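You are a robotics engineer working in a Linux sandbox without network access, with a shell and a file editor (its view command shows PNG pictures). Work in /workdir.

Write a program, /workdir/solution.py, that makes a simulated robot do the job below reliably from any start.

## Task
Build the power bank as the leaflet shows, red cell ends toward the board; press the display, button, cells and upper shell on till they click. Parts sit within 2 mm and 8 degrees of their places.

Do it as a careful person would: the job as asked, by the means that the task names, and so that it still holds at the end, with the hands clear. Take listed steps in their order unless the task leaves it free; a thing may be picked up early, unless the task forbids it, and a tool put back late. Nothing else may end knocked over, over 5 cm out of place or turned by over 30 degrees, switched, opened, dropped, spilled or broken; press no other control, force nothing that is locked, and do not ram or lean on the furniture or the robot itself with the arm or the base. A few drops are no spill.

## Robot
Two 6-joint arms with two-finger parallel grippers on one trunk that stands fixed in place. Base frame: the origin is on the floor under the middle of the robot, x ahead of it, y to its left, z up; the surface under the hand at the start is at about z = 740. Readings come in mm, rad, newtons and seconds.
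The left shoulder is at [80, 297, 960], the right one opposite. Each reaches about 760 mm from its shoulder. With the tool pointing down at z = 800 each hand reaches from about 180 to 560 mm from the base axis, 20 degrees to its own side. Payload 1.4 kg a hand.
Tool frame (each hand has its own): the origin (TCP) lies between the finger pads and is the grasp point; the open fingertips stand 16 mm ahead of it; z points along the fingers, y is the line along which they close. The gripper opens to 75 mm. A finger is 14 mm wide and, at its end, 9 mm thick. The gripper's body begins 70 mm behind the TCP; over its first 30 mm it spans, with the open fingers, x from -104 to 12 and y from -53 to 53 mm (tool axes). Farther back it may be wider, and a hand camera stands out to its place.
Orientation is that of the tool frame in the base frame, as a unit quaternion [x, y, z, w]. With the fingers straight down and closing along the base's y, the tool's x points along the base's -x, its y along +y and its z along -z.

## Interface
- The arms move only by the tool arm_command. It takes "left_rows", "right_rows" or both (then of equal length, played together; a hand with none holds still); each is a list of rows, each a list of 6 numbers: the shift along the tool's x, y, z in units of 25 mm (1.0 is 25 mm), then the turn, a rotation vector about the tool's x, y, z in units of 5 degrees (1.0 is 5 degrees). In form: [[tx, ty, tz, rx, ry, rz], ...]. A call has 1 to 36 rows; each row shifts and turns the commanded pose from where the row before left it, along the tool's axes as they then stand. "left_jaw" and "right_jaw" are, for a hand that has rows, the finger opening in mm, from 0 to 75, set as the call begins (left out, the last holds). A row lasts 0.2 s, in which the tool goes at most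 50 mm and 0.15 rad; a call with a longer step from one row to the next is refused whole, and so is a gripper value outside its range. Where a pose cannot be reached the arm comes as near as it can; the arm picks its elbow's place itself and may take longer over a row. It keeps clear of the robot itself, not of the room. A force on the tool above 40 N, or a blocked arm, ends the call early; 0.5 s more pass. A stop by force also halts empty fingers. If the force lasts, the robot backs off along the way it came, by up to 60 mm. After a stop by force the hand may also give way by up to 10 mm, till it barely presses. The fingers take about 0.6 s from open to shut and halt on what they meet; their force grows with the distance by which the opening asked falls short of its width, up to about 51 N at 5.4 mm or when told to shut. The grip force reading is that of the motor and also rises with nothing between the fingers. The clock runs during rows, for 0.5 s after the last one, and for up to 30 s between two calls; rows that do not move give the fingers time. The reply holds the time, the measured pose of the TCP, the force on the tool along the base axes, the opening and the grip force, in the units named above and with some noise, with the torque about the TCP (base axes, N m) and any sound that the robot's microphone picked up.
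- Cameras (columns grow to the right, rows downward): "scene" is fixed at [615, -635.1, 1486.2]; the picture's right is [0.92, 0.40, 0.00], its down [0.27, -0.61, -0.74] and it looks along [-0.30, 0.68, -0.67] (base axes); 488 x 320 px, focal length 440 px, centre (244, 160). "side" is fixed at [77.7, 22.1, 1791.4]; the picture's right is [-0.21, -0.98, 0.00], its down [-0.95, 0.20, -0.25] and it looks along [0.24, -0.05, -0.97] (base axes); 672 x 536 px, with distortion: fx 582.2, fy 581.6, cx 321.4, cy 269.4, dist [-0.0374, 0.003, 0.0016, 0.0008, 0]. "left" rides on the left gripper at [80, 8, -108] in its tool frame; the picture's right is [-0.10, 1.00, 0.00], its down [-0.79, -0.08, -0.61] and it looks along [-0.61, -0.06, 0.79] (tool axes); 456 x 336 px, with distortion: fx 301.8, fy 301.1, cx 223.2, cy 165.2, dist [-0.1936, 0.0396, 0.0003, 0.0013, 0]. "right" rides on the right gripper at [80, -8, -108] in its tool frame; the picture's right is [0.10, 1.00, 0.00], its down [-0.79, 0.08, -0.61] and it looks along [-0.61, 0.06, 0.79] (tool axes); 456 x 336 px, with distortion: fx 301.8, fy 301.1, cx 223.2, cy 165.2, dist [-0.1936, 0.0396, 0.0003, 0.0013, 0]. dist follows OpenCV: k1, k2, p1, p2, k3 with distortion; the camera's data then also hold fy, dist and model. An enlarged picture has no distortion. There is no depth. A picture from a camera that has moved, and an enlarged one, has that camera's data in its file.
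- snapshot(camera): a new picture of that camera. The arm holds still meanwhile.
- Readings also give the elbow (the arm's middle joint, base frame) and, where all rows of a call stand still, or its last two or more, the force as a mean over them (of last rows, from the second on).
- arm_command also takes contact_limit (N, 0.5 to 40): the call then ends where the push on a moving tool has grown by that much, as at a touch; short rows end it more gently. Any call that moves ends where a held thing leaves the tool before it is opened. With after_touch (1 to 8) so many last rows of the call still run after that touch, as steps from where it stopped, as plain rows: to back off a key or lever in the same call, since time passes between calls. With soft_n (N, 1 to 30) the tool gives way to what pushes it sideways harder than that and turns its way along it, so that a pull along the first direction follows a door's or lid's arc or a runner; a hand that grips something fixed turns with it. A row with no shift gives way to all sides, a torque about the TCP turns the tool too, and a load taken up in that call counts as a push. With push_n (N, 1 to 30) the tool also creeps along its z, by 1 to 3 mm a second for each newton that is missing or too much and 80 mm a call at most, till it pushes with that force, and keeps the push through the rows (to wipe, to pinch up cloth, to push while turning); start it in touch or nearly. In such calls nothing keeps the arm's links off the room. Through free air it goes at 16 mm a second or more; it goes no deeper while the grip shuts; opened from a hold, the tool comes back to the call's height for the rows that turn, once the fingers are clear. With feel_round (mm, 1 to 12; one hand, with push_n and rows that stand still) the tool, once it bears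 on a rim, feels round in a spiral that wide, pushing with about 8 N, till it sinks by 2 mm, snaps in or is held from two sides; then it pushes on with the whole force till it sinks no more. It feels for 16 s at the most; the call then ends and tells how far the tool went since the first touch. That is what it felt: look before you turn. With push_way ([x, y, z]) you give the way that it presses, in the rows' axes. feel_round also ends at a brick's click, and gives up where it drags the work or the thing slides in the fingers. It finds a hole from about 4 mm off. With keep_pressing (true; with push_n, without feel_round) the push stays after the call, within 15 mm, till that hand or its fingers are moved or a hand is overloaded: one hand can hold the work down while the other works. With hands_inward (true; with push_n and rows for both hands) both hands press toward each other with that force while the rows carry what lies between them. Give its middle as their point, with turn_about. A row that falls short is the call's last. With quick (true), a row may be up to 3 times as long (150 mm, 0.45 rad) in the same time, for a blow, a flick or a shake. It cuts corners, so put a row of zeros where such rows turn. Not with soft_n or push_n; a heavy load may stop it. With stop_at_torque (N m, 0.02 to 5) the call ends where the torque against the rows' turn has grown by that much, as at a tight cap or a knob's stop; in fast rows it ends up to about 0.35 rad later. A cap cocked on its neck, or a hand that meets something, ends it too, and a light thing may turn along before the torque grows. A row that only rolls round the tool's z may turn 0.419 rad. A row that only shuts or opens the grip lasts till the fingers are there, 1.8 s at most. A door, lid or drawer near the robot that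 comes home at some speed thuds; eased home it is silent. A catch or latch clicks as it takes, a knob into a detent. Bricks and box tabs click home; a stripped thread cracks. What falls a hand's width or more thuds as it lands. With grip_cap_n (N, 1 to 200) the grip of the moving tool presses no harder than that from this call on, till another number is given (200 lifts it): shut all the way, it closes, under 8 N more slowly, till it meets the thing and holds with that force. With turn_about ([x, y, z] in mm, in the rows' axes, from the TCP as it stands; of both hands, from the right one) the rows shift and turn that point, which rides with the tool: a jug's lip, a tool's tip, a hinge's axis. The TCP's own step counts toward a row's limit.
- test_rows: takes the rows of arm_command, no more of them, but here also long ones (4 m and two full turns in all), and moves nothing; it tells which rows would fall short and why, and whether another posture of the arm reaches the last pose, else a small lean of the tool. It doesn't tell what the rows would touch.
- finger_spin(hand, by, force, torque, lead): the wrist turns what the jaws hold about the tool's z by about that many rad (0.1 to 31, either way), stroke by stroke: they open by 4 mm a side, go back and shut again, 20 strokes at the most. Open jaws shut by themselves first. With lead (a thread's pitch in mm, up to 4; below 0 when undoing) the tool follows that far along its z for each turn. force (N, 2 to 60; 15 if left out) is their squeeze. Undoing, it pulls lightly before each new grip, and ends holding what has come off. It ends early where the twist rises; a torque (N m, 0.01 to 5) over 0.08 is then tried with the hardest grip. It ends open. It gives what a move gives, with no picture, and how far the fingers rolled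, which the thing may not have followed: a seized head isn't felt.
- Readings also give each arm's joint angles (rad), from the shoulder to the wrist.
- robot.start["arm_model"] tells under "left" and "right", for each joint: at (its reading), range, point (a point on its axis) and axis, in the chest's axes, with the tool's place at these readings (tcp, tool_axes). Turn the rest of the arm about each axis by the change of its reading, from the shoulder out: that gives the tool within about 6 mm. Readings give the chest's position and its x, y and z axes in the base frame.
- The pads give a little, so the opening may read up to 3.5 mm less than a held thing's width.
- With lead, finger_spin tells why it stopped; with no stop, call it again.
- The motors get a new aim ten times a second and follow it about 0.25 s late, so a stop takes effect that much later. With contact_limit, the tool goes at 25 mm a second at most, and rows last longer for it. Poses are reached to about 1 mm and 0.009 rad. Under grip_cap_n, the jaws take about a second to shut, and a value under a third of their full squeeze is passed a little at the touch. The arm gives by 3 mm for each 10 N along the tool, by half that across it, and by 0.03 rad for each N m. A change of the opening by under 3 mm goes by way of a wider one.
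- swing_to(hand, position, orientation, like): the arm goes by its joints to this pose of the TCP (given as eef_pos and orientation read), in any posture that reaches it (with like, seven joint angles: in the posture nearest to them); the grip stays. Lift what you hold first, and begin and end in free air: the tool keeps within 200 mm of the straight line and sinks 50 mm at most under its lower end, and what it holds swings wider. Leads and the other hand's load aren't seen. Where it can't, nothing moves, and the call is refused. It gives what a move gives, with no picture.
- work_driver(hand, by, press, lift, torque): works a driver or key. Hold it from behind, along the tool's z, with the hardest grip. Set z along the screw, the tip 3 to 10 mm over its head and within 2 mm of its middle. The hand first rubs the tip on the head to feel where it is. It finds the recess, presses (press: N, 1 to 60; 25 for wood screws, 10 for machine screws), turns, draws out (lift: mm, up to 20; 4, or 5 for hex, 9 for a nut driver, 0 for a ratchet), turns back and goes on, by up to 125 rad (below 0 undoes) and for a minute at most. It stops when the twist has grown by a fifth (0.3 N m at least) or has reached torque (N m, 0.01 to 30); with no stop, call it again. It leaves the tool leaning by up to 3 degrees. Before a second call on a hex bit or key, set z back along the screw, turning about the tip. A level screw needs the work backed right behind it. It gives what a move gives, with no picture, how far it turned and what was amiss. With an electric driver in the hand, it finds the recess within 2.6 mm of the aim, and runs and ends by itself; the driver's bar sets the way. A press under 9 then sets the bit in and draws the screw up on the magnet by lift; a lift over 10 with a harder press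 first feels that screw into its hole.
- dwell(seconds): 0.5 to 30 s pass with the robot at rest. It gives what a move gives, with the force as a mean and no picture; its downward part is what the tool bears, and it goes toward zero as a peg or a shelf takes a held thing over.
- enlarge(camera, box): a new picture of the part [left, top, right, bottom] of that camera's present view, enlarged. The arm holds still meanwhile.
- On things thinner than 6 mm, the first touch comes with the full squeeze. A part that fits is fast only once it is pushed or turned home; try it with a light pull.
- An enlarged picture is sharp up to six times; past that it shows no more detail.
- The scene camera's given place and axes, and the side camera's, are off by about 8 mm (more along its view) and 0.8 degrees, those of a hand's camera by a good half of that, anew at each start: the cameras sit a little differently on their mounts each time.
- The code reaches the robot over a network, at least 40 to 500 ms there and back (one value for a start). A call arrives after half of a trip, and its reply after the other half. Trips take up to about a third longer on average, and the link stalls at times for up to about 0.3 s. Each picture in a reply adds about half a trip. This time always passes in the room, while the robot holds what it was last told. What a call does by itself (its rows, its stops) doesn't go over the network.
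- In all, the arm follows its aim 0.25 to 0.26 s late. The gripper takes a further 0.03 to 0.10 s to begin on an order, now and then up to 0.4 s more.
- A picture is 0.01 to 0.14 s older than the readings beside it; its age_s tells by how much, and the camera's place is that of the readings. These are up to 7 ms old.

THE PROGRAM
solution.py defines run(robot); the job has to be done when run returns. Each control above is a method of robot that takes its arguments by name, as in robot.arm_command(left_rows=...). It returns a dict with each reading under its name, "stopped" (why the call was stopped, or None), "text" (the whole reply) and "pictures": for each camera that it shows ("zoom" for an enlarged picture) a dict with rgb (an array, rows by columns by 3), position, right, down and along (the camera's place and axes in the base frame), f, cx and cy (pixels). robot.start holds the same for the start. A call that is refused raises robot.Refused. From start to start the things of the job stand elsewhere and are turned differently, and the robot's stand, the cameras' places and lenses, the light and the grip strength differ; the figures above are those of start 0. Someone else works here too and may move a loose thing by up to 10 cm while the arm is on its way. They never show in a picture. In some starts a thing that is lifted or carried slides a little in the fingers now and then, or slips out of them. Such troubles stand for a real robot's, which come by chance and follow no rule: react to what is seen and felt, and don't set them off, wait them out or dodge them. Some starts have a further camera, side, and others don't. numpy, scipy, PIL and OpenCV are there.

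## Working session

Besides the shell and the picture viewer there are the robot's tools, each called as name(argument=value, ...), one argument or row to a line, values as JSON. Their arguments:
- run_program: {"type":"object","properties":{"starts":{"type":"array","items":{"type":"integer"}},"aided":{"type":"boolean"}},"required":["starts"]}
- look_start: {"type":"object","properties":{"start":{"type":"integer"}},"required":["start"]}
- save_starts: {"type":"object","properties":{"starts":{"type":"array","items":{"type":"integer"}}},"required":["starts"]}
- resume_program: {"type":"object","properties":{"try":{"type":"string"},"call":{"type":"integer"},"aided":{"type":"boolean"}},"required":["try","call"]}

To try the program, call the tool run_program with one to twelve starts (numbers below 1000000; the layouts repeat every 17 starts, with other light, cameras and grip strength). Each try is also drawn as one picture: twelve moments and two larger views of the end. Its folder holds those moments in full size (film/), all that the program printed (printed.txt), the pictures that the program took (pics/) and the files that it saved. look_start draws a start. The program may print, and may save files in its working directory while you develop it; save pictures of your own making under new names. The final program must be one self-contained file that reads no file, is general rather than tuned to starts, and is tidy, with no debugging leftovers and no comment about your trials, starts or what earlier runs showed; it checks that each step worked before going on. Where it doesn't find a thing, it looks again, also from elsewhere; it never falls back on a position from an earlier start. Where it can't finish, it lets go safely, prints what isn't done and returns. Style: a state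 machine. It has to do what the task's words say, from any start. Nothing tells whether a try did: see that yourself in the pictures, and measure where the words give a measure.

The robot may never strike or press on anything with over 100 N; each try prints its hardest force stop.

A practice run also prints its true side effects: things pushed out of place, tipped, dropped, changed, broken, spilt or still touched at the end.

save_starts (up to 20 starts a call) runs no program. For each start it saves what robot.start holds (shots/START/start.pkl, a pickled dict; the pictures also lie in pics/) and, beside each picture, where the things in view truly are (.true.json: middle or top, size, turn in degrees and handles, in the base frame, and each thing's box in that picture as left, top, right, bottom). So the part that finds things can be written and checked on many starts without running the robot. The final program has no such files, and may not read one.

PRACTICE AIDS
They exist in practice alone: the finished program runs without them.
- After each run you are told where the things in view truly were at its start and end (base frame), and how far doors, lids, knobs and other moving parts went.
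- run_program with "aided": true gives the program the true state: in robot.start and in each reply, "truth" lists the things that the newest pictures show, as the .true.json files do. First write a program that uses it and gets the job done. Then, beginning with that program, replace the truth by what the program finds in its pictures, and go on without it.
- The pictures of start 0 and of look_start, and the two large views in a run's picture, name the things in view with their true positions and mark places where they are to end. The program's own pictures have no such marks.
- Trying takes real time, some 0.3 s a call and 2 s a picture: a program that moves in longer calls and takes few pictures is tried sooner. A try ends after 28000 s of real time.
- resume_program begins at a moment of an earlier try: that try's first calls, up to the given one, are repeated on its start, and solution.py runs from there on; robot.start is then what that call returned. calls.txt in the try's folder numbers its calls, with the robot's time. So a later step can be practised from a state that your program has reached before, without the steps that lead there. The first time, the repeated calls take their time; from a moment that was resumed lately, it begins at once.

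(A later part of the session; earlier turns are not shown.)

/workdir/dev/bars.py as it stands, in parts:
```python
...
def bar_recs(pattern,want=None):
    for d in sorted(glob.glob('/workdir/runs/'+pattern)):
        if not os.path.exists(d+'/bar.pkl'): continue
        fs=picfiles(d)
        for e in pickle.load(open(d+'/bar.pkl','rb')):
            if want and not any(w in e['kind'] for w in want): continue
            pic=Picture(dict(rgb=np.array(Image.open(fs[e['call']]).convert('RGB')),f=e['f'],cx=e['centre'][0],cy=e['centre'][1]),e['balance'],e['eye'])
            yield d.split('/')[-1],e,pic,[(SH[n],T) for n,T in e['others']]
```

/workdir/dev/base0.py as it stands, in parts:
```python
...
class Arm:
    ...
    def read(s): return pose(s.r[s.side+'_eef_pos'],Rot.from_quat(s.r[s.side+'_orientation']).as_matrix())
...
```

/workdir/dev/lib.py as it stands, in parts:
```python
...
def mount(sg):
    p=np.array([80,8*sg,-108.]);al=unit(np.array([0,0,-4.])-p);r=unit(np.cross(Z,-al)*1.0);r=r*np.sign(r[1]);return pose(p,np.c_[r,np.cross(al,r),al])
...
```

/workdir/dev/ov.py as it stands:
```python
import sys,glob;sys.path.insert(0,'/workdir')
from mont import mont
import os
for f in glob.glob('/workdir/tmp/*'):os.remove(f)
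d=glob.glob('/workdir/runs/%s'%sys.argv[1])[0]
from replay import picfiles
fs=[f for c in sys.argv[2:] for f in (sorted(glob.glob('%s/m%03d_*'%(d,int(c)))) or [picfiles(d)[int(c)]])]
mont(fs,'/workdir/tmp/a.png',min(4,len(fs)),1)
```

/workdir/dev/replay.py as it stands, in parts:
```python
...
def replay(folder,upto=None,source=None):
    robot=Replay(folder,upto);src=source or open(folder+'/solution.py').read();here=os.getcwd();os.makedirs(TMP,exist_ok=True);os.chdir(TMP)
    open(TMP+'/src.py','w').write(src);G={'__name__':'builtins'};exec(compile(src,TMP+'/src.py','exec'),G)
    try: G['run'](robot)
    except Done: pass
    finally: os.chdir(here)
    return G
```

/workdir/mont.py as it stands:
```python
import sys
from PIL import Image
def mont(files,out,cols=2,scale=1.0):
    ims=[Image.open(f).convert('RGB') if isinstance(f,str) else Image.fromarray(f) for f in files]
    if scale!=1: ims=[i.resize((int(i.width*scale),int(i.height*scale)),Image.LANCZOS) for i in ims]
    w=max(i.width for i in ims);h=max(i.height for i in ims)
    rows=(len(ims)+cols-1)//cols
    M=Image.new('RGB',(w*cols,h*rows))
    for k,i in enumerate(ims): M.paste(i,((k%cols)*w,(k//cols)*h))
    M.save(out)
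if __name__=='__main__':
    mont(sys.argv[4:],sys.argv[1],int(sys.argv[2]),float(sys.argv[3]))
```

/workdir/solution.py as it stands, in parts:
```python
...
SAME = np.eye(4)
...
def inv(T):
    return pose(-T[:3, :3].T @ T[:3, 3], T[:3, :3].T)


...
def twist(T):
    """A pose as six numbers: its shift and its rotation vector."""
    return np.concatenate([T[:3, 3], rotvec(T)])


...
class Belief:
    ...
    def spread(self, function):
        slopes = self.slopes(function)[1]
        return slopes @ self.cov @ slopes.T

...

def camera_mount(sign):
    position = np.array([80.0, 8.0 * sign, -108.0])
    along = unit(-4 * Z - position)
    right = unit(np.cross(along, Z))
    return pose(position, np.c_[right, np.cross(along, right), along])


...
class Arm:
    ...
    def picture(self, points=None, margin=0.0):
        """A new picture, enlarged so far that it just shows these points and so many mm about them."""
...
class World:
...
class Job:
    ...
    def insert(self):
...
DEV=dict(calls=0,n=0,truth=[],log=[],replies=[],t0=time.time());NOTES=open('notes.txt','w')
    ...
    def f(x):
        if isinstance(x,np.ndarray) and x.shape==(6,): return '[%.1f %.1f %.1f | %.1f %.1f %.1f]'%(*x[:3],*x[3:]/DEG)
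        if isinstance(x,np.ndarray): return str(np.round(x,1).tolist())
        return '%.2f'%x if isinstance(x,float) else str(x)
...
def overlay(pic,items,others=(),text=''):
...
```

```bash
cd /workdir; python3 dev/s.py '037_start2[12][5689]' | cut -c1-200
```

```text
== 037_start215 The power bank is built.
135 torc L6 4: a2 g(2,-3,0) a5 D-1(0.7,-1.1) c-1 I=0.37 
170 cont R100~ 14: ?con 
186 cont R100~ 14: a2 g(-2,1,2) aside 
215 cont L6 2: a1 g(-3,-1,-1) a3 D-3(0.8,-0.8) c-3 I=0.58 
247 boar R30~ 14: a2 g(-0,2,1) aside 
284 boar R1 2: a2 g(1,-2,1) a5 D0(-1.0,1.0) c0 I=0.77 
322 disp R7 3: a2 g(2,1,0) a2 D-0(0.7,-0.9) ! P-0 I=0.87 
356 butt R13~ 7: a2 g(-2,2,2) aside 
382 butt R0 2: a2 g(0,1,1) a3 D0(-1.9,-0.3) ! P-2 I=0.56 
416 cell R0~ 6: a3 g(1,-0,1) aside 
445 cell L0 2: a2 g(-0,1,2) a2 D-0(-1.2,2.1) c1 I=1.31 a2 ! F-2 I=0.40 
490 cell R5 7: a1 g(0,1,-0) a5 D-1(-0.7,0.6) c-1 I=0.97 a2 ! F1 I=0.47 
540 cell R13~ 7: a3 g(-2,-3,1) aside 
576 cell L1 2: a2 g(0,-2,-1) a4 D0(2.0,-0.2) c0 I=1.28 a1 ! F-1 I=0.66 
621 cell L59~ 8: a2 g(0,-1,1) aside 
646 cell L0 3: a1 g(0,0,-1) a2 D-0(-1.3,1.8) c-0 I=1.61 a2 ! F-1 I=0.72 
690 uppe L3 5: a2 g(2,2,4) a3 D3(0.7,-0.1) ! P-1 I=4.34
== 037_start216 The power bank is built.
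?upp 
132 torc L8 5: a2 g(-1,1,1) a2 D-1(0.2,-0.5) c-1 I=0.19 
162 cont L1 2: a3 g(2,1,0) a2 D-1(-1.4,0.0) c-1 I=1.06 
195 boar R1 2: a2 g(-1,-2,1) a3 D0(0.3,-1.6) c0 I=0.30 
230 disp R7 3: a2 g(1,1,1) a2 D0(0.2,-2.1) ! P-0 I=0.85 
261 butt L13~ 7: a2 g(1,0,-1) ?but ?but ?but aside 
296 butt R1 2: a1 g(1,2,-0) a3 D1(0.2,-1.1) ! P-1 I=0.25 
330 cell L0 2: a1 g(-0,-0,1) aside 
364 cell R1 2: a3 g(0,-0,1) a3 D-1(-1.4,-0.5) c-1 I=1.52 a2 ! F-1 I=0.99 
412 cell R3 5: a4 g(1,-1,3) aside 
444 cell L0 2: a2 g(-0,-2,1) a4 D-0(-0.7,-0.9) c0 I=1.13 a2 ! F-0 I=0.59 
493 cell R48~ 7: a2 g(1,-2,-0) aside 
528 cell R1 2: a1 g(0,2,0) a4 D-1(-1.0,0.6) c-1 I=0.98 a2 ! F-1 I=0.73 
570 cell R4~ 8: a2 g(-0,-1,1) aside 
602 cell R1 2: a2 g(-1,0,-0) a6 D-1(1.3,-0.9) c-1 I=0.87 a1 ! F-1 I=0.90 
657 uppe L13~ 7: a2 g(2,-2,-1) aside 
686 uppe L0 2: a1 g(-0,2,-0) a3 D4(-0.7,-0.0) P4 a5 D3(0.4,0.7) ! P0 I=1.63
== 037_start218 The power bank is built.
116 torc R7 5: a2 g(-1,-0,-0) a2 D1(-2.3,2.8) c1 I=0.49 
150 cont R7 2: a1 g(-1,0,1) a1 D-1(0.6,0.4) c-1 I=0.75 
177 boar R3 5: a1 g(-1,1,2) a3 D0(-0.8,0.9) c0 I=1.01 
211 disp R7 2: a3 g(2,-2,-0) a4 D1(1.0,-0.7) ! P-0 I=0.46 
249 butt L1 2: a2 g(1,0,0) a9 D0(-0.3,0.3) ! P-1 I=0.30 
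298 cell L0 2: a1 g(-0,-1,-0) a2 D0(0.7,-0.4) c1 I=1.37 a4 ! F-1 I=0.73 
339 cell R1 3: a2 g(-0,-0,0) a3 D1(-3.6,1.0) c1 I=1.22 a2 ! F-1 I=0.92 
387 cell L0 4: a2 g(-1,-3,1) a2 D0(1.7,-2.1) c1 I=0.57 a3 ! F-1 I=2.66 
433 cell L48~ 7: a1 g(-0,1,0) aside 
463 cell L0 2: a2 g(-0,0,-0) a5 D1(0.7,-0.4) c8 a3 D0(2.5,-0.4) c0 I=0.84 a1 ! F-1 I=0.81 
525 uppe L0 2: a2 g(-0,-1,1) a3 ! D-0(0.2,0.4) P-0 I=2.25
== 037_start219 Interrupted: the left arm was stopped: out of reach | The power bank is built.
109 torc R11~ 8: a2 g(-0,0,1) aside 
142 torc L6 3: a2 g(0,2,-1) a2 D0(-1.7,-3.8) c0 I=1.25 
177 cont Rr~ 31: a3 g(0,-2,4) ?con ?con aside 
216 cont L6 2: a2 g(-0,1,2) a4 D0(0.8,0.1) c1 I=0.66 
254 boar L27~ 13: a2 g(-2,-3,1) 
272 boar Rr~ 13: a1 g(1,0,-1) aside 
303 boar L0 2: a2 g(1,-1,0) a3 D-0(-0.7,-0.6) c-0 I=0.30 
340 disp L65~ 7: a2 g(-1,-2,0) aside 
370 disp L7 2: a1 g(-2,1,-0) a2 D0(-0.7,-2.8) ! P-1 I=0.70 
403 butt L48~ 8: a3 g(-0,2,-1) <None ["left hand out of reach, approached as far as the arm> ?but ?but ?but ?but ?but aside 
450 butt L0 2: a4 g(2,-1,-1) a5 ! D-1(0.3,-1.3) P-1 I=0.30 
492 cell L0 2: a1 g(2,0,1) a2 D-1(-2.4,1.0) c0 I=0.85 a2 ! F0 I=1.99 
529 cell L1 2: a1 g(-1,-0,0) a6 D0(-1.5,-0.4) c0 I=1.16 a2 ! F1 I=0.36 
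576 cell L3 6: a4 g(-3,-2,3) a7 D-1(-0.5,-1.1) c-1 I=1.03 a3 ! F-1 I=1.02 
636 cell R4~ 6: a4 g(-0,1,1) aside 
675 cell L1 2: a2 g(-1,2,0) a3 D-0(-0.4,-0.5) c-0 I=0.65 a4 ! F1 I=0.44 
727 uppe L1 3: a2 g(1,1,0) a4 ! D-0(-1.1,-1.1) P-0 I=2.68
== 037_start225 (left hand): the held thing left the tool; the commanded pose is now the measured one | The power bank is built.
118 torc R0~ 7: a2 g(-0,1,-0) aside 
149 torc L6 3: a2 g(1,-2,-1) a5 D-1(1.1,1.5) c-1 I=0.27 
188 cont R62~ 7: a3 g(-0,-3,3) aside 
224 cont L6 2: a4 g(-2,-1,-1) a2 D-1(-0.8,0.6) c-1 I=0.42 
260 boar R1 2: a1 g(-0,1,1) a4 D0(-0.2,0.5) c0 I=0.70 
296 disp Rr~ 15: a1 g(0,2,-0) ?dis aside 
325 disp R1 2: a1 g(-1,1,-1) a3 D-0(-1.3,0.8) ! P-1 I=0.95 
355 butt R1 2: a1 g(-1,0,1) a2 ! D-0(-1.0,-0.3) P-0 I=0.49 
383 cell L1 2: a2 g(0,-1,2) a2 D5(-0.6,0.8) a3 D1(-0.5,0.8) c1 I=1.28 a2 ! F1 I=0.68 
437 cell L0 3: a2 g(1,1,2) a2 D-2(-0.4,2.3) c-2 I=0.89 a4 ! F-1 I=1.15 
480 cell R61~ 8: a2 g(-0,2,2) aside 
514 cell L0 2: a2 g(0,-0,2) a2 D0(0.2,-0.1) c0 I=2.65 a1 ! F-0 I=0.73 
560 cell Lr~ 57: a2 g(3,1,-0) <stopped in row 9 (left hand): the held thing left the tool;> 
588 cell R61~ 12: a2 g(0,-0,1) aside 
619 cell L0 2: a1 g(-0,-0,3) a1 aside 
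661 cell L1 2: a2 g(-0,1,2) a2 D0(1.1,1.0) c1 I=0.33 a1 ! F-0 I=0.58 
707 uppe L13~ 8: a3 g(-2,1,0) aside 
738 uppe L0 2: a2 g(-1,2,1) a2 ! D1(-0.6,0.9) P-0 I=1.09
== 037_start228 The power bank is built.
109 torc L11 7: a3 g(1,0,3) a6 D0(-0.5,-2.4) c1 I=0.44 
151 cont L2 5: a2 g(-1,-0,1) a10 D5(-4.4,1.2) a4 D-0(-0.5,1.0) c-0 I=0.58 
211 boar R0~ 6: a4 g(0,0,1) aside 
246 boar L1 2: a3 g(-0,1,1) a2 D-1(-1.0,-0.2) c-0 I=0.83 
284 disp R1~ 6: a2 g(-4,-2,1) aside 
319 disp L1 2: a1 g(-1,-0,2) a6 D-0(0.6,-0.6) P0 c-1 I=0.56 a2 ! F1 I=1.22 
380 butt R6~ 6: a3 g(-2,-0,2) aside 
414 butt L1 2: a2 g(-0,0,1) a2 D1(1.5,0.2) ! P-0 I=0.43 
449 cell L5 9: a1 g(-1,-0,0) a2 D-0(-1.9,-1.3) c0 I=0.56 a2 ! F1 I=0.62 
491 cell R1~ 11: a2 g(-0,0,3) aside 
526 cell L3 7: a2 g(-2,-1,1) a3 D-1(-2.1,0.0) c-1 I=1.00 a4 ! F-1 I=0.44 
573 cell R8~ 7: a2 g(-4,3,-2) aside 
609 cell L1 3: a3 g(-0,0,3) a3 D-0(-1.0,0.6) c0 I=0.93 a6 ! F1 I=0.63 
664 cell Lr~ 12: a3 g(0,0,1) aside 
694 cell L1 3: a2 g(-1,2,1) a5 D-0(-0.4,0.1) c0 I=2.11 a1 ! F-2 I=0.10 
746 uppe L4~ 9: a1 g(1,1,0) aside 
773 uppe L3 5: a1 g(0,1,-0) a6 D2(-3.9,-0.5) P1 c3 I=5.24 a8 F-1 I=9.96 
860 uppe L3 5: a2 g(-0,1,-1) a5 D1(-3.3,-1.0) P1 c4 I=7.73 
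908 uppe L3 5: a1 g(-0,-0,0) a6 D1(-3.6,-1.1) P2 c5 I=7.46 
954 uppe L3 5: a1 g(1,-1,2) a6 ! D-0(0.2,-0.9) P-1 I=5.07
```

```bash
cd /workdir/dev; python3 ov.py 037_start214 189 197 210 222 230 241 245 258; cd ..; grep offsets runs/037_start214/notes.txt;  awk '$1>=773 && $1<=995' runs/037_start228/notes.txt | grep -v "  rec\|in hand" | cut -c1-130
```

```text
364 left offsets [17.0, -14.0, 2.0, 82.0, -49.0, 51.0] sag [7.6, -10.0, -5.7, -11.3] stand [15.2, -11.5, -12.8]
364 right offsets [9.0, -0.0, 8.0, 6.0, -7.0, 7.0] sag [4.0, -10.7, -1.5, 0.4] stand [7.7, -0.7, 1.1]
773   see upper shell 1.00 170 [-1.6 -0.1 2.0 | -0.0 -0.5 -0.1]
773 set aside True [-1.0 1.3 0.1 | -0.0 -0.1 -0.2]
773 MOVE upper shell left 3 True 4.56
777   see upper shell 0.97 144 [2.7 0.3 1.9 | 0.1 -0.2 -0.2]
779   see upper shell 0.99 145 [1.0 0.3 1.6 | 0.1 -0.5 0.1]
779 align 0 0.75 [0.4 -0.6 -1.1 | -0.4 -0.4 0.3]
782 at grip [0.4 1.0 -0.3 | -0.5 -0.4 0.2]
783 width 48.50
786   see upper shell 0.98 102 [-0.3 0.0 0.7 | 0.0 -0.4 0.1]
790   see lower shell 0.93 107 [1.3 -3.1 -0.8 | -0.1 0.0 -0.2]
792   see upper shell 0.96 115 [-0.4 -0.0 0.1 | 0.2 -0.2 -0.0]
792   see lower shell 0.76 32 [0.5 -0.8 0.1 | 0.0 0.1 -0.2]
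792 align 0 3.31 [-1.1 -2.6 -2.1 | 0.3 0.4 -0.4]
794   see upper shell 0.97 114 [-0.1 0.0 0.1 | 0.1 -0.1 -0.0]
794   see lower shell 0.81 47 [0.1 -0.1 0.2 | 0.0 0.1 -0.1]
794 align 1 0.74 [0.6 -0.2 0.4 | -0.0 0.4 -0.0]
796   see upper shell 0.98 110 [-0.1 0.0 -0.0 | 0.1 0.0 -0.0]
796 align 0 1.64 [2.1 0.1 2.6 | -0.1 0.2 0.2]
798   see upper shell 0.97 110 [-0.0 0.0 -0.1 | 0.0 0.0 -0.0]
798 align 1 3.14 [-1.0 2.8 -1.1 | 0.1 -0.1 -0.2]
800   see upper shell 0.98 112 [-0.0 0.0 -0.1 | 0.0 0.0 -0.0]
800 align 2 1.38 [-1.2 -0.9 -0.6 | 0.0 -0.0 -0.0]
802   see upper shell 0.98 111 [-0.0 0.0 -0.1 | 0.0 0.0 -0.0]
802 align 3 0.61 [-0.3 -0.4 0.0 | -0.1 -0.0 0.1]
806 down 1.78 [-3.9 -0.5 1.8 | -0.2 0.4 -0.1] 2.30 False
815 pressed [-5.1 0.5 0.6 | -0.1 0.6 -0.3] False
816   see upper shell 0.98 111 [0.7 0.0 -0.2 | -0.0 -1.9 0.1]
816 caught? True [-4.8 0.5 0.4 | -0.1 -1.7 -0.2] 3.26
821   see upper shell 0.97 120 [-0.8 -1.5 1.7 | 0.1 -0.8 0.0]
821 INSPECT upper shell 5.24 [-1.6 -1.2 1.3 | 0.0 -1.2 -0.0] False
823 align 0 1.18 [-1.6 1.0 -3.3 | 0.2 0.1 0.3]
824 align 1 3.39 [-2.9 0.7 1.3 | -0.1 -0.8 -0.1]
825 align 2 2.23 [3.1 -0.2 3.6 | -0.2 0.3 -0.0]
826 align 3 1.65 [2.0 0.9 2.5 | -0.3 0.1 -0.1]
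827 align 4 2.51 [2.8 -1.1 2.4 | 0.1 0.2 0.1]
828 align 5 4.19 [4.4 -1.4 1.9 | 0.2 0.5 0.1]
829 align 6 2.26 [-2.1 1.3 -1.0 | -0.2 -0.0 0.0]
830 align 7 1.08 [-1.3 0.7 -1.8 | -0.1 -0.0 -0.2]
856 fingertips [-2.4 2.4 -0.6 | -0.2 0.3 -0.3] False
860   see upper shell 0.95 125 [-1.3 -3.1 2.8 | 0.6 -0.2 -0.6]
860 INSPECT upper shell 9.96 [-2.0 -2.2 2.1 | 0.4 -0.8 -0.7] False
860 MOVE upper shell left 3 True 4.56
864   see upper shell 0.97 143 [-0.5 -0.9 0.5 | -0.0 -0.3 -0.1]
866   see upper shell 0.91 134 [0.2 1.1 -1.0 | -0.0 -0.2 -0.1]
866 align 0 1.71 [-1.1 -1.6 -2.3 | 0.2 -0.4 -0.0]
868   see upper shell 0.99 144 [-0.6 -0.3 0.3 | -0.0 0.0 0.0]
868 align 1 1.26 [-0.6 1.0 -0.3 | -0.3 -0.1 -0.1]
870 at grip [-0.4 1.0 -0.7 | -0.3 0.0 -0.1]
871 width 48.40
874   see upper shell 0.96 110 [-0.3 0.0 -0.1 | 0.1 -0.1 -0.4]
878   see lower shell 0.89 88 [-0.4 -4.9 -0.5 | -0.2 0.3 -1.0]
880   see upper shell 0.97 117 [-0.3 -0.0 0.1 | 0.0 -0.1 -0.0]
880   see lower shell 0.63 30 [-0.3 -0.2 0.2 | 0.0 0.1 -0.2]
880 align 0 5.15 [0.8 -4.2 -0.8 | 0.3 0.6 -0.5]
882   see upper shell 0.95 112 [-0.1 -0.0 0.2 | 0.0 -0.1 -0.0]
882   see lower shell 0.76 50 [-0.2 -0.3 -0.5 | -0.0 0.1 -0.3]
882 align 1 1.42 [1.4 -0.4 1.0 | 0.1 0.4 -0.1]
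884   see upper shell 0.97 112 [-0.2 -0.0 -0.1 | 0.0 -0.0 -0.0]
884 align 0 2.83 [0.4 2.6 -0.5 | -0.3 0.0 0.0]
886   see upper shell 0.96 111 [-0.0 -0.0 -0.1 | 0.0 -0.0 -0.0]
886 align 1 2.55 [-1.6 2.0 -1.0 | 0.0 -0.2 0.1]
888   see upper shell 0.97 113 [-0.0 0.0 -0.1 | 0.0 0.0 -0.0]
888 align 2 0.64 [0.5 -0.2 1.6 | 0.2 0.2 0.1]
893 down 1.44 [-3.3 -1.0 1.5 | -0.1 0.8 -0.3] 3.40 False
902 pressed [-4.2 -1.4 1.1 | -0.1 1.0 -0.3] False
903   see upper shell 0.99 113 [0.6 0.1 -0.1 | 0.0 -3.0 -0.0]
903 caught? True [-3.8 -1.3 1.0 | -0.1 -2.0 -0.3] 4.36
908   see upper shell 0.98 121 [-0.9 -2.4 2.9 | 0.6 -0.8 -0.2]
908 INSPECT upper shell 7.73 [-1.4 -1.9 2.3 | 0.3 -1.2 -0.2] False
908 MOVE upper shell left 3 True 5.05
912   see upper shell 0.86 117 [-0.6 -1.4 0.8 | 0.0 -0.3 -0.1]
914   see upper shell 0.99 143 [0.2 0.7 -1.5 | -0.1 -0.1 -0.2]
914 align 0 0.75 [0.4 -0.6 -0.1 | 0.2 -0.2 0.1]
916 at grip [-0.5 -0.2 0.1 | 0.2 -0.3 0.0]
917 width 48.10
919   see upper shell 0.96 108 [-1.0 -0.1 0.5 | -0.0 0.2 0.1]
923   see lower shell 0.69 41 [-0.5 -4.0 -0.6 | -0.2 0.2 -0.5]
925   see upper shell 0.99 118 [-0.4 -0.0 0.1 | 0.0 -0.2 -0.0]
925   see lower shell 0.94 42 [0.5 -0.6 -0.4 | 0.0 0.2 -0.5]
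925 align 0 5.19 [2.6 -3.0 -1.0 | 0.3 1.0 -0.6]
927   see upper shell 0.97 115 [-0.2 0.0 0.1 | 0.0 -0.1 -0.0]
927   see lower shell 0.80 47 [0.0 0.0 -0.4 | 0.0 0.1 -0.3]
927 align 1 3.94 [-3.9 1.3 -1.4 | -0.2 -0.3 -0.0]
929   see upper shell 0.99 114 [-0.1 -0.0 0.1 | 0.0 -0.1 -0.0]
929   see lower shell 0.79 46 [-1.1 0.3 0.2 | 0.1 0.1 -0.2]
929 align 2 1.45 [1.3 -0.7 0.6 | -0.1 -0.0 0.1]
931   see upper shell 0.97 110 [-0.1 -0.0 -0.1 | 0.0 0.0 -0.0]
931 align 0 2.31 [2.2 1.2 0.9 | -0.1 0.1 0.0]
933   see upper shell 0.97 109 [-0.1 -0.0 -0.1 | -0.0 0.0 -0.0]
933 align 1 2.45 [-2.6 0.8 -1.6 | -0.0 -0.3 0.1]
935   see upper shell 0.96 108 [-0.1 -0.0 -0.1 | 0.0 0.0 -0.0]
935 align 2 0.61 [0.4 0.1 1.3 | 0.2 0.0 0.3]
939 down 1.38 [-3.6 -1.1 1.4 | 0.1 0.4 -0.3] 3.90 False
948 pressed [-4.7 -1.0 1.5 | 0.1 0.7 -0.3] False
949   see upper shell 0.95 107 [0.8 0.0 -0.2 | 0.0 -2.1 0.0]
949 caught? True [-4.3 -1.0 1.3 | 0.1 -2.0 -0.4] 4.60
954   see upper shell 0.95 118 [-0.8 -2.2 2.3 | 0.6 -1.3 -0.2]
954 INSPECT upper shell 7.46 [-1.5 -1.7 1.8 | 0.3 -1.6 -0.2] False
954 MOVE upper shell left 3 True 4.55
958   see upper shell 0.89 125 [-0.8 -0.1 1.0 | -0.0 -0.0 -0.3]
960   see upper shell 0.96 139 [-0.5 -0.5 -0.6 | -0.0 0.0 -0.0]
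960 align 0 0.38 [0.1 -0.3 -0.7 | -0.0 0.0 0.1]
963 at grip [0.9 -1.2 1.6 | -0.0 -0.0 0.1]
964 width 48.30
966   see upper shell 0.95 105 [-0.5 0.0 -0.7 | -0.0 -0.1 -0.2]
970   see lower shell 0.66 40 [-0.5 -3.7 -0.6 | -0.2 0.2 -0.4]
972   see upper shell 0.97 114 [-0.3 -0.0 0.1 | 0.0 -0.1 -0.0]
972   see lower shell 0.86 40 [-0.8 0.2 -0.1 | 0.1 0.1 -0.8]
972 align 0 4.63 [2.9 -2.0 -1.3 | 0.2 0.7 -0.5]
974   see upper shell 0.95 105 [-0.2 0.0 0.0 | -0.0 -0.1 0.0]
974   see lower shell 0.76 41 [0.5 0.8 -0.3 | 0.0 -0.0 -0.9]
974 align 1 1.63 [-1.3 -0.4 0.3 | -0.0 -0.2 -0.2]
976   see upper shell 0.98 109 [-0.1 -0.0 -0.1 | 0.0 0.0 -0.0]
976 align 0 1.68 [1.4 0.9 2.3 | -0.2 0.4 0.3]
978   see upper shell 0.97 108 [-0.1 -0.0 -0.1 | 0.0 0.0 -0.0]
978 align 1 1.45 [1.0 1.0 -0.2 | 0.2 0.2 -0.1]
980   see upper shell 0.99 109 [0.0 -0.0 -0.0 | 0.0 -0.0 -0.0]
980 align 2 3.48 [-3.4 0.4 -0.5 | 0.1 -0.6 0.1]
982   see upper shell 0.98 109 [-0.0 -0.0 -0.0 | 0.0 -0.0 -0.0]
982 align 3 1.24 [0.5 0.8 -0.9 | -0.1 0.3 0.0]
986 REPLY None ['heard: snap']
986 down -0.08 [0.2 -0.9 -0.1 | -0.4 0.2 -0.2] 1.60 True
987 pressed [0.6 -0.8 -1.0 | -0.3 0.1 -0.2] True
992   see upper shell 0.91 112 [0.0 -2.1 0.2 | 0.4 -0.4 -0.2]
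992 INSPECT upper shell 5.07 [0.1 -1.7 0.2 | 0.3 -0.4 -0.2] True
995 left offsets [5.0, -3.0, 16.0, 32.0, 17.0, 30.0] sag [3.6, -16.2, 27.3, 2.5] stand [14.2, 4.0, -0.9]
995 right offsets [-6.0, 4.0, 2.0, -2.0, -9.0, -11.0] sag [9.3, 2.4, -0.1, -0.4] stand [4.5, -0.2, 2.4]
995 real time 2192.15
```

View /workdir/tmp/a.png

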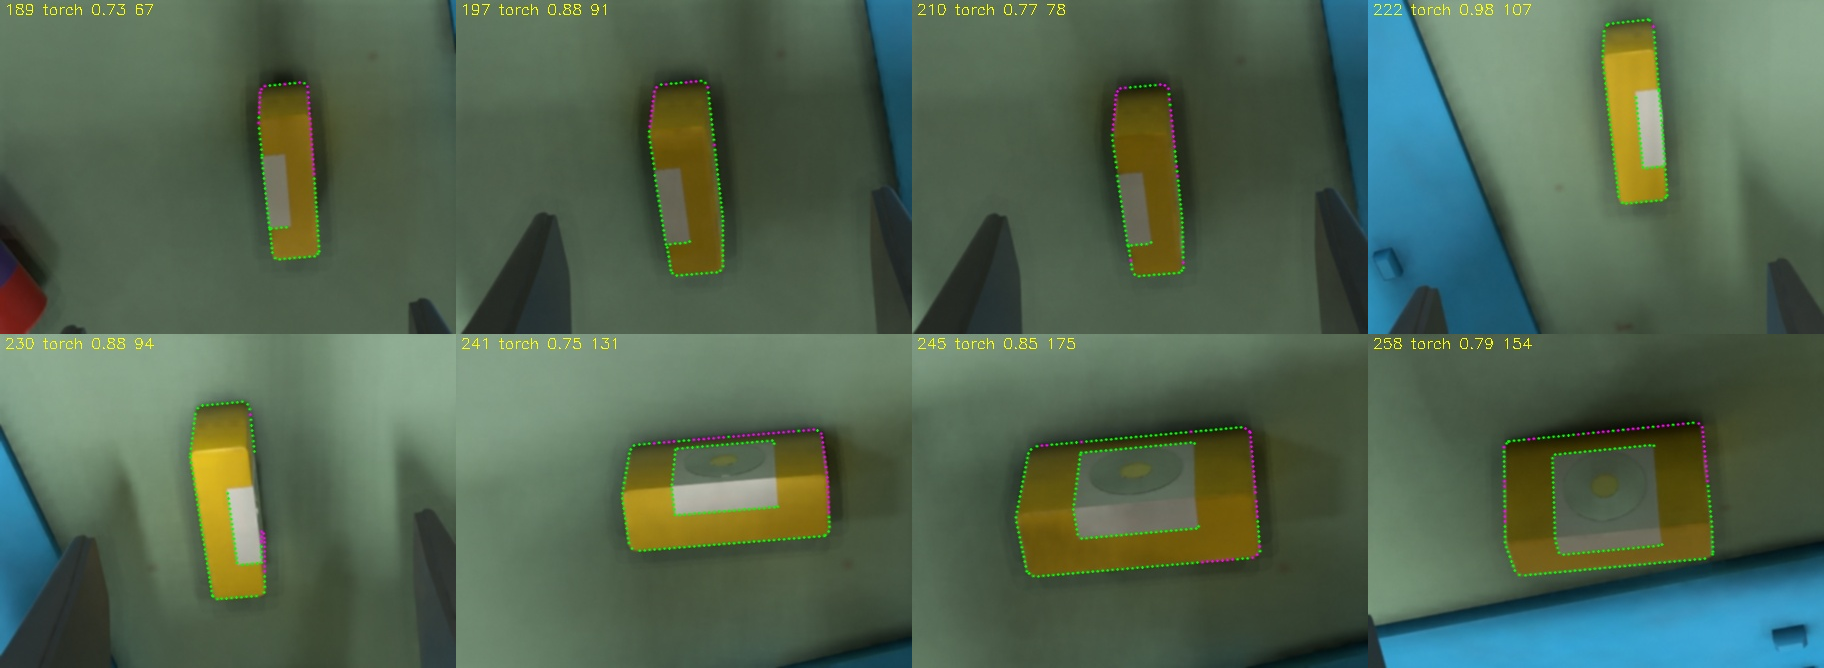

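```bash
cd /workdir; rm -f tmp/*; cat > dev/t54.py <<'E'
"""replays the finger calibrations of runs"""
import sys,pickle,glob,os
sys.path.insert(0,'/workdir/dev');sys.path.insert(0,'/workdir')
from replay import *
from mont import mont
ims=[]
for d in sys.argv[2:]:
    folder='/workdir/runs/'+d
    src=open(folder+'/solution.py').read()+'''
_ff=World.find_fingers;DEV['ims']=[]
def ff(self,arm,picture):
    ok=_ff(self,arm,picture);f=DEV['fit'][0];shape=DEV['fit'][1];eye=picture.eye;picture.eye=arm.mount.value
    DEV['ims'].append(overlay(picture,[(shape,SAME)],(),'%d %s %.2f'%(DEV['calls'],arm.side,f.support)));picture.eye=eye
    print(DEV['calls'],arm.side,ok,round(f.support,2),f.count,arm.width,(twist(inv(camera_mount(arm.sign))@arm.mount.value)*[1,1,1,1e3,1e3,1e3]).round(1),np.sqrt(self.belief.spread(lambda:arm.mount.value).diagonal()[:3]).round(2))
    return ok
World.find_fingers=ff
'''
    G=replay(folder,int(sys.argv[1]),src);ims+=G['DEV']['ims']
    for arm in G['DEV']['job'].world.arms: print('end',arm.side,(G['twist'](G['inv'](G['camera_mount'](arm.sign))@arm.mount.value)*[1,1,1,1e3,1e3,1e3]).round(1),(arm.offsets.value*1e3).round(),arm.stand.value.round(1))
mont(ims,'/workdir/tmp/a.png',4,1)
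E
python3 dev/t54.py 270 037_start214
```

```text
6 left True 0.54 21 75.1 [ 3.4  0.9  0.5 -0.2  1.  -0.3] [1.12 0.96 3.09]
7 left True 0.52 51 75.1 [ 4.2  1.7 -3.  -0.5  0.6  1.1] [0.78 0.77 0.96]
89 right True 1.0 42 75.0 [ 3.5  0.7  8.3 -0.3  1.4  2. ] [0.74 0.74 0.88]
90 right True 0.97 97 75.0 [ 3.2  0.7  8.3 -0.9  2.5  5. ] [0.68 0.62 0.54]
end left [  3.1  -0.5   1.1 -12.    1.1  -3.9] [ 18. -17.   4.  82. -49.  52.] [ 15.5 -11.9 -12.7]
end right [ 2.8  0.3  8.4 -3.5  5.1  5.8] [ 16.   6.  15. -10.  -9.  12.] [ 7.  -4.   5.3]
```

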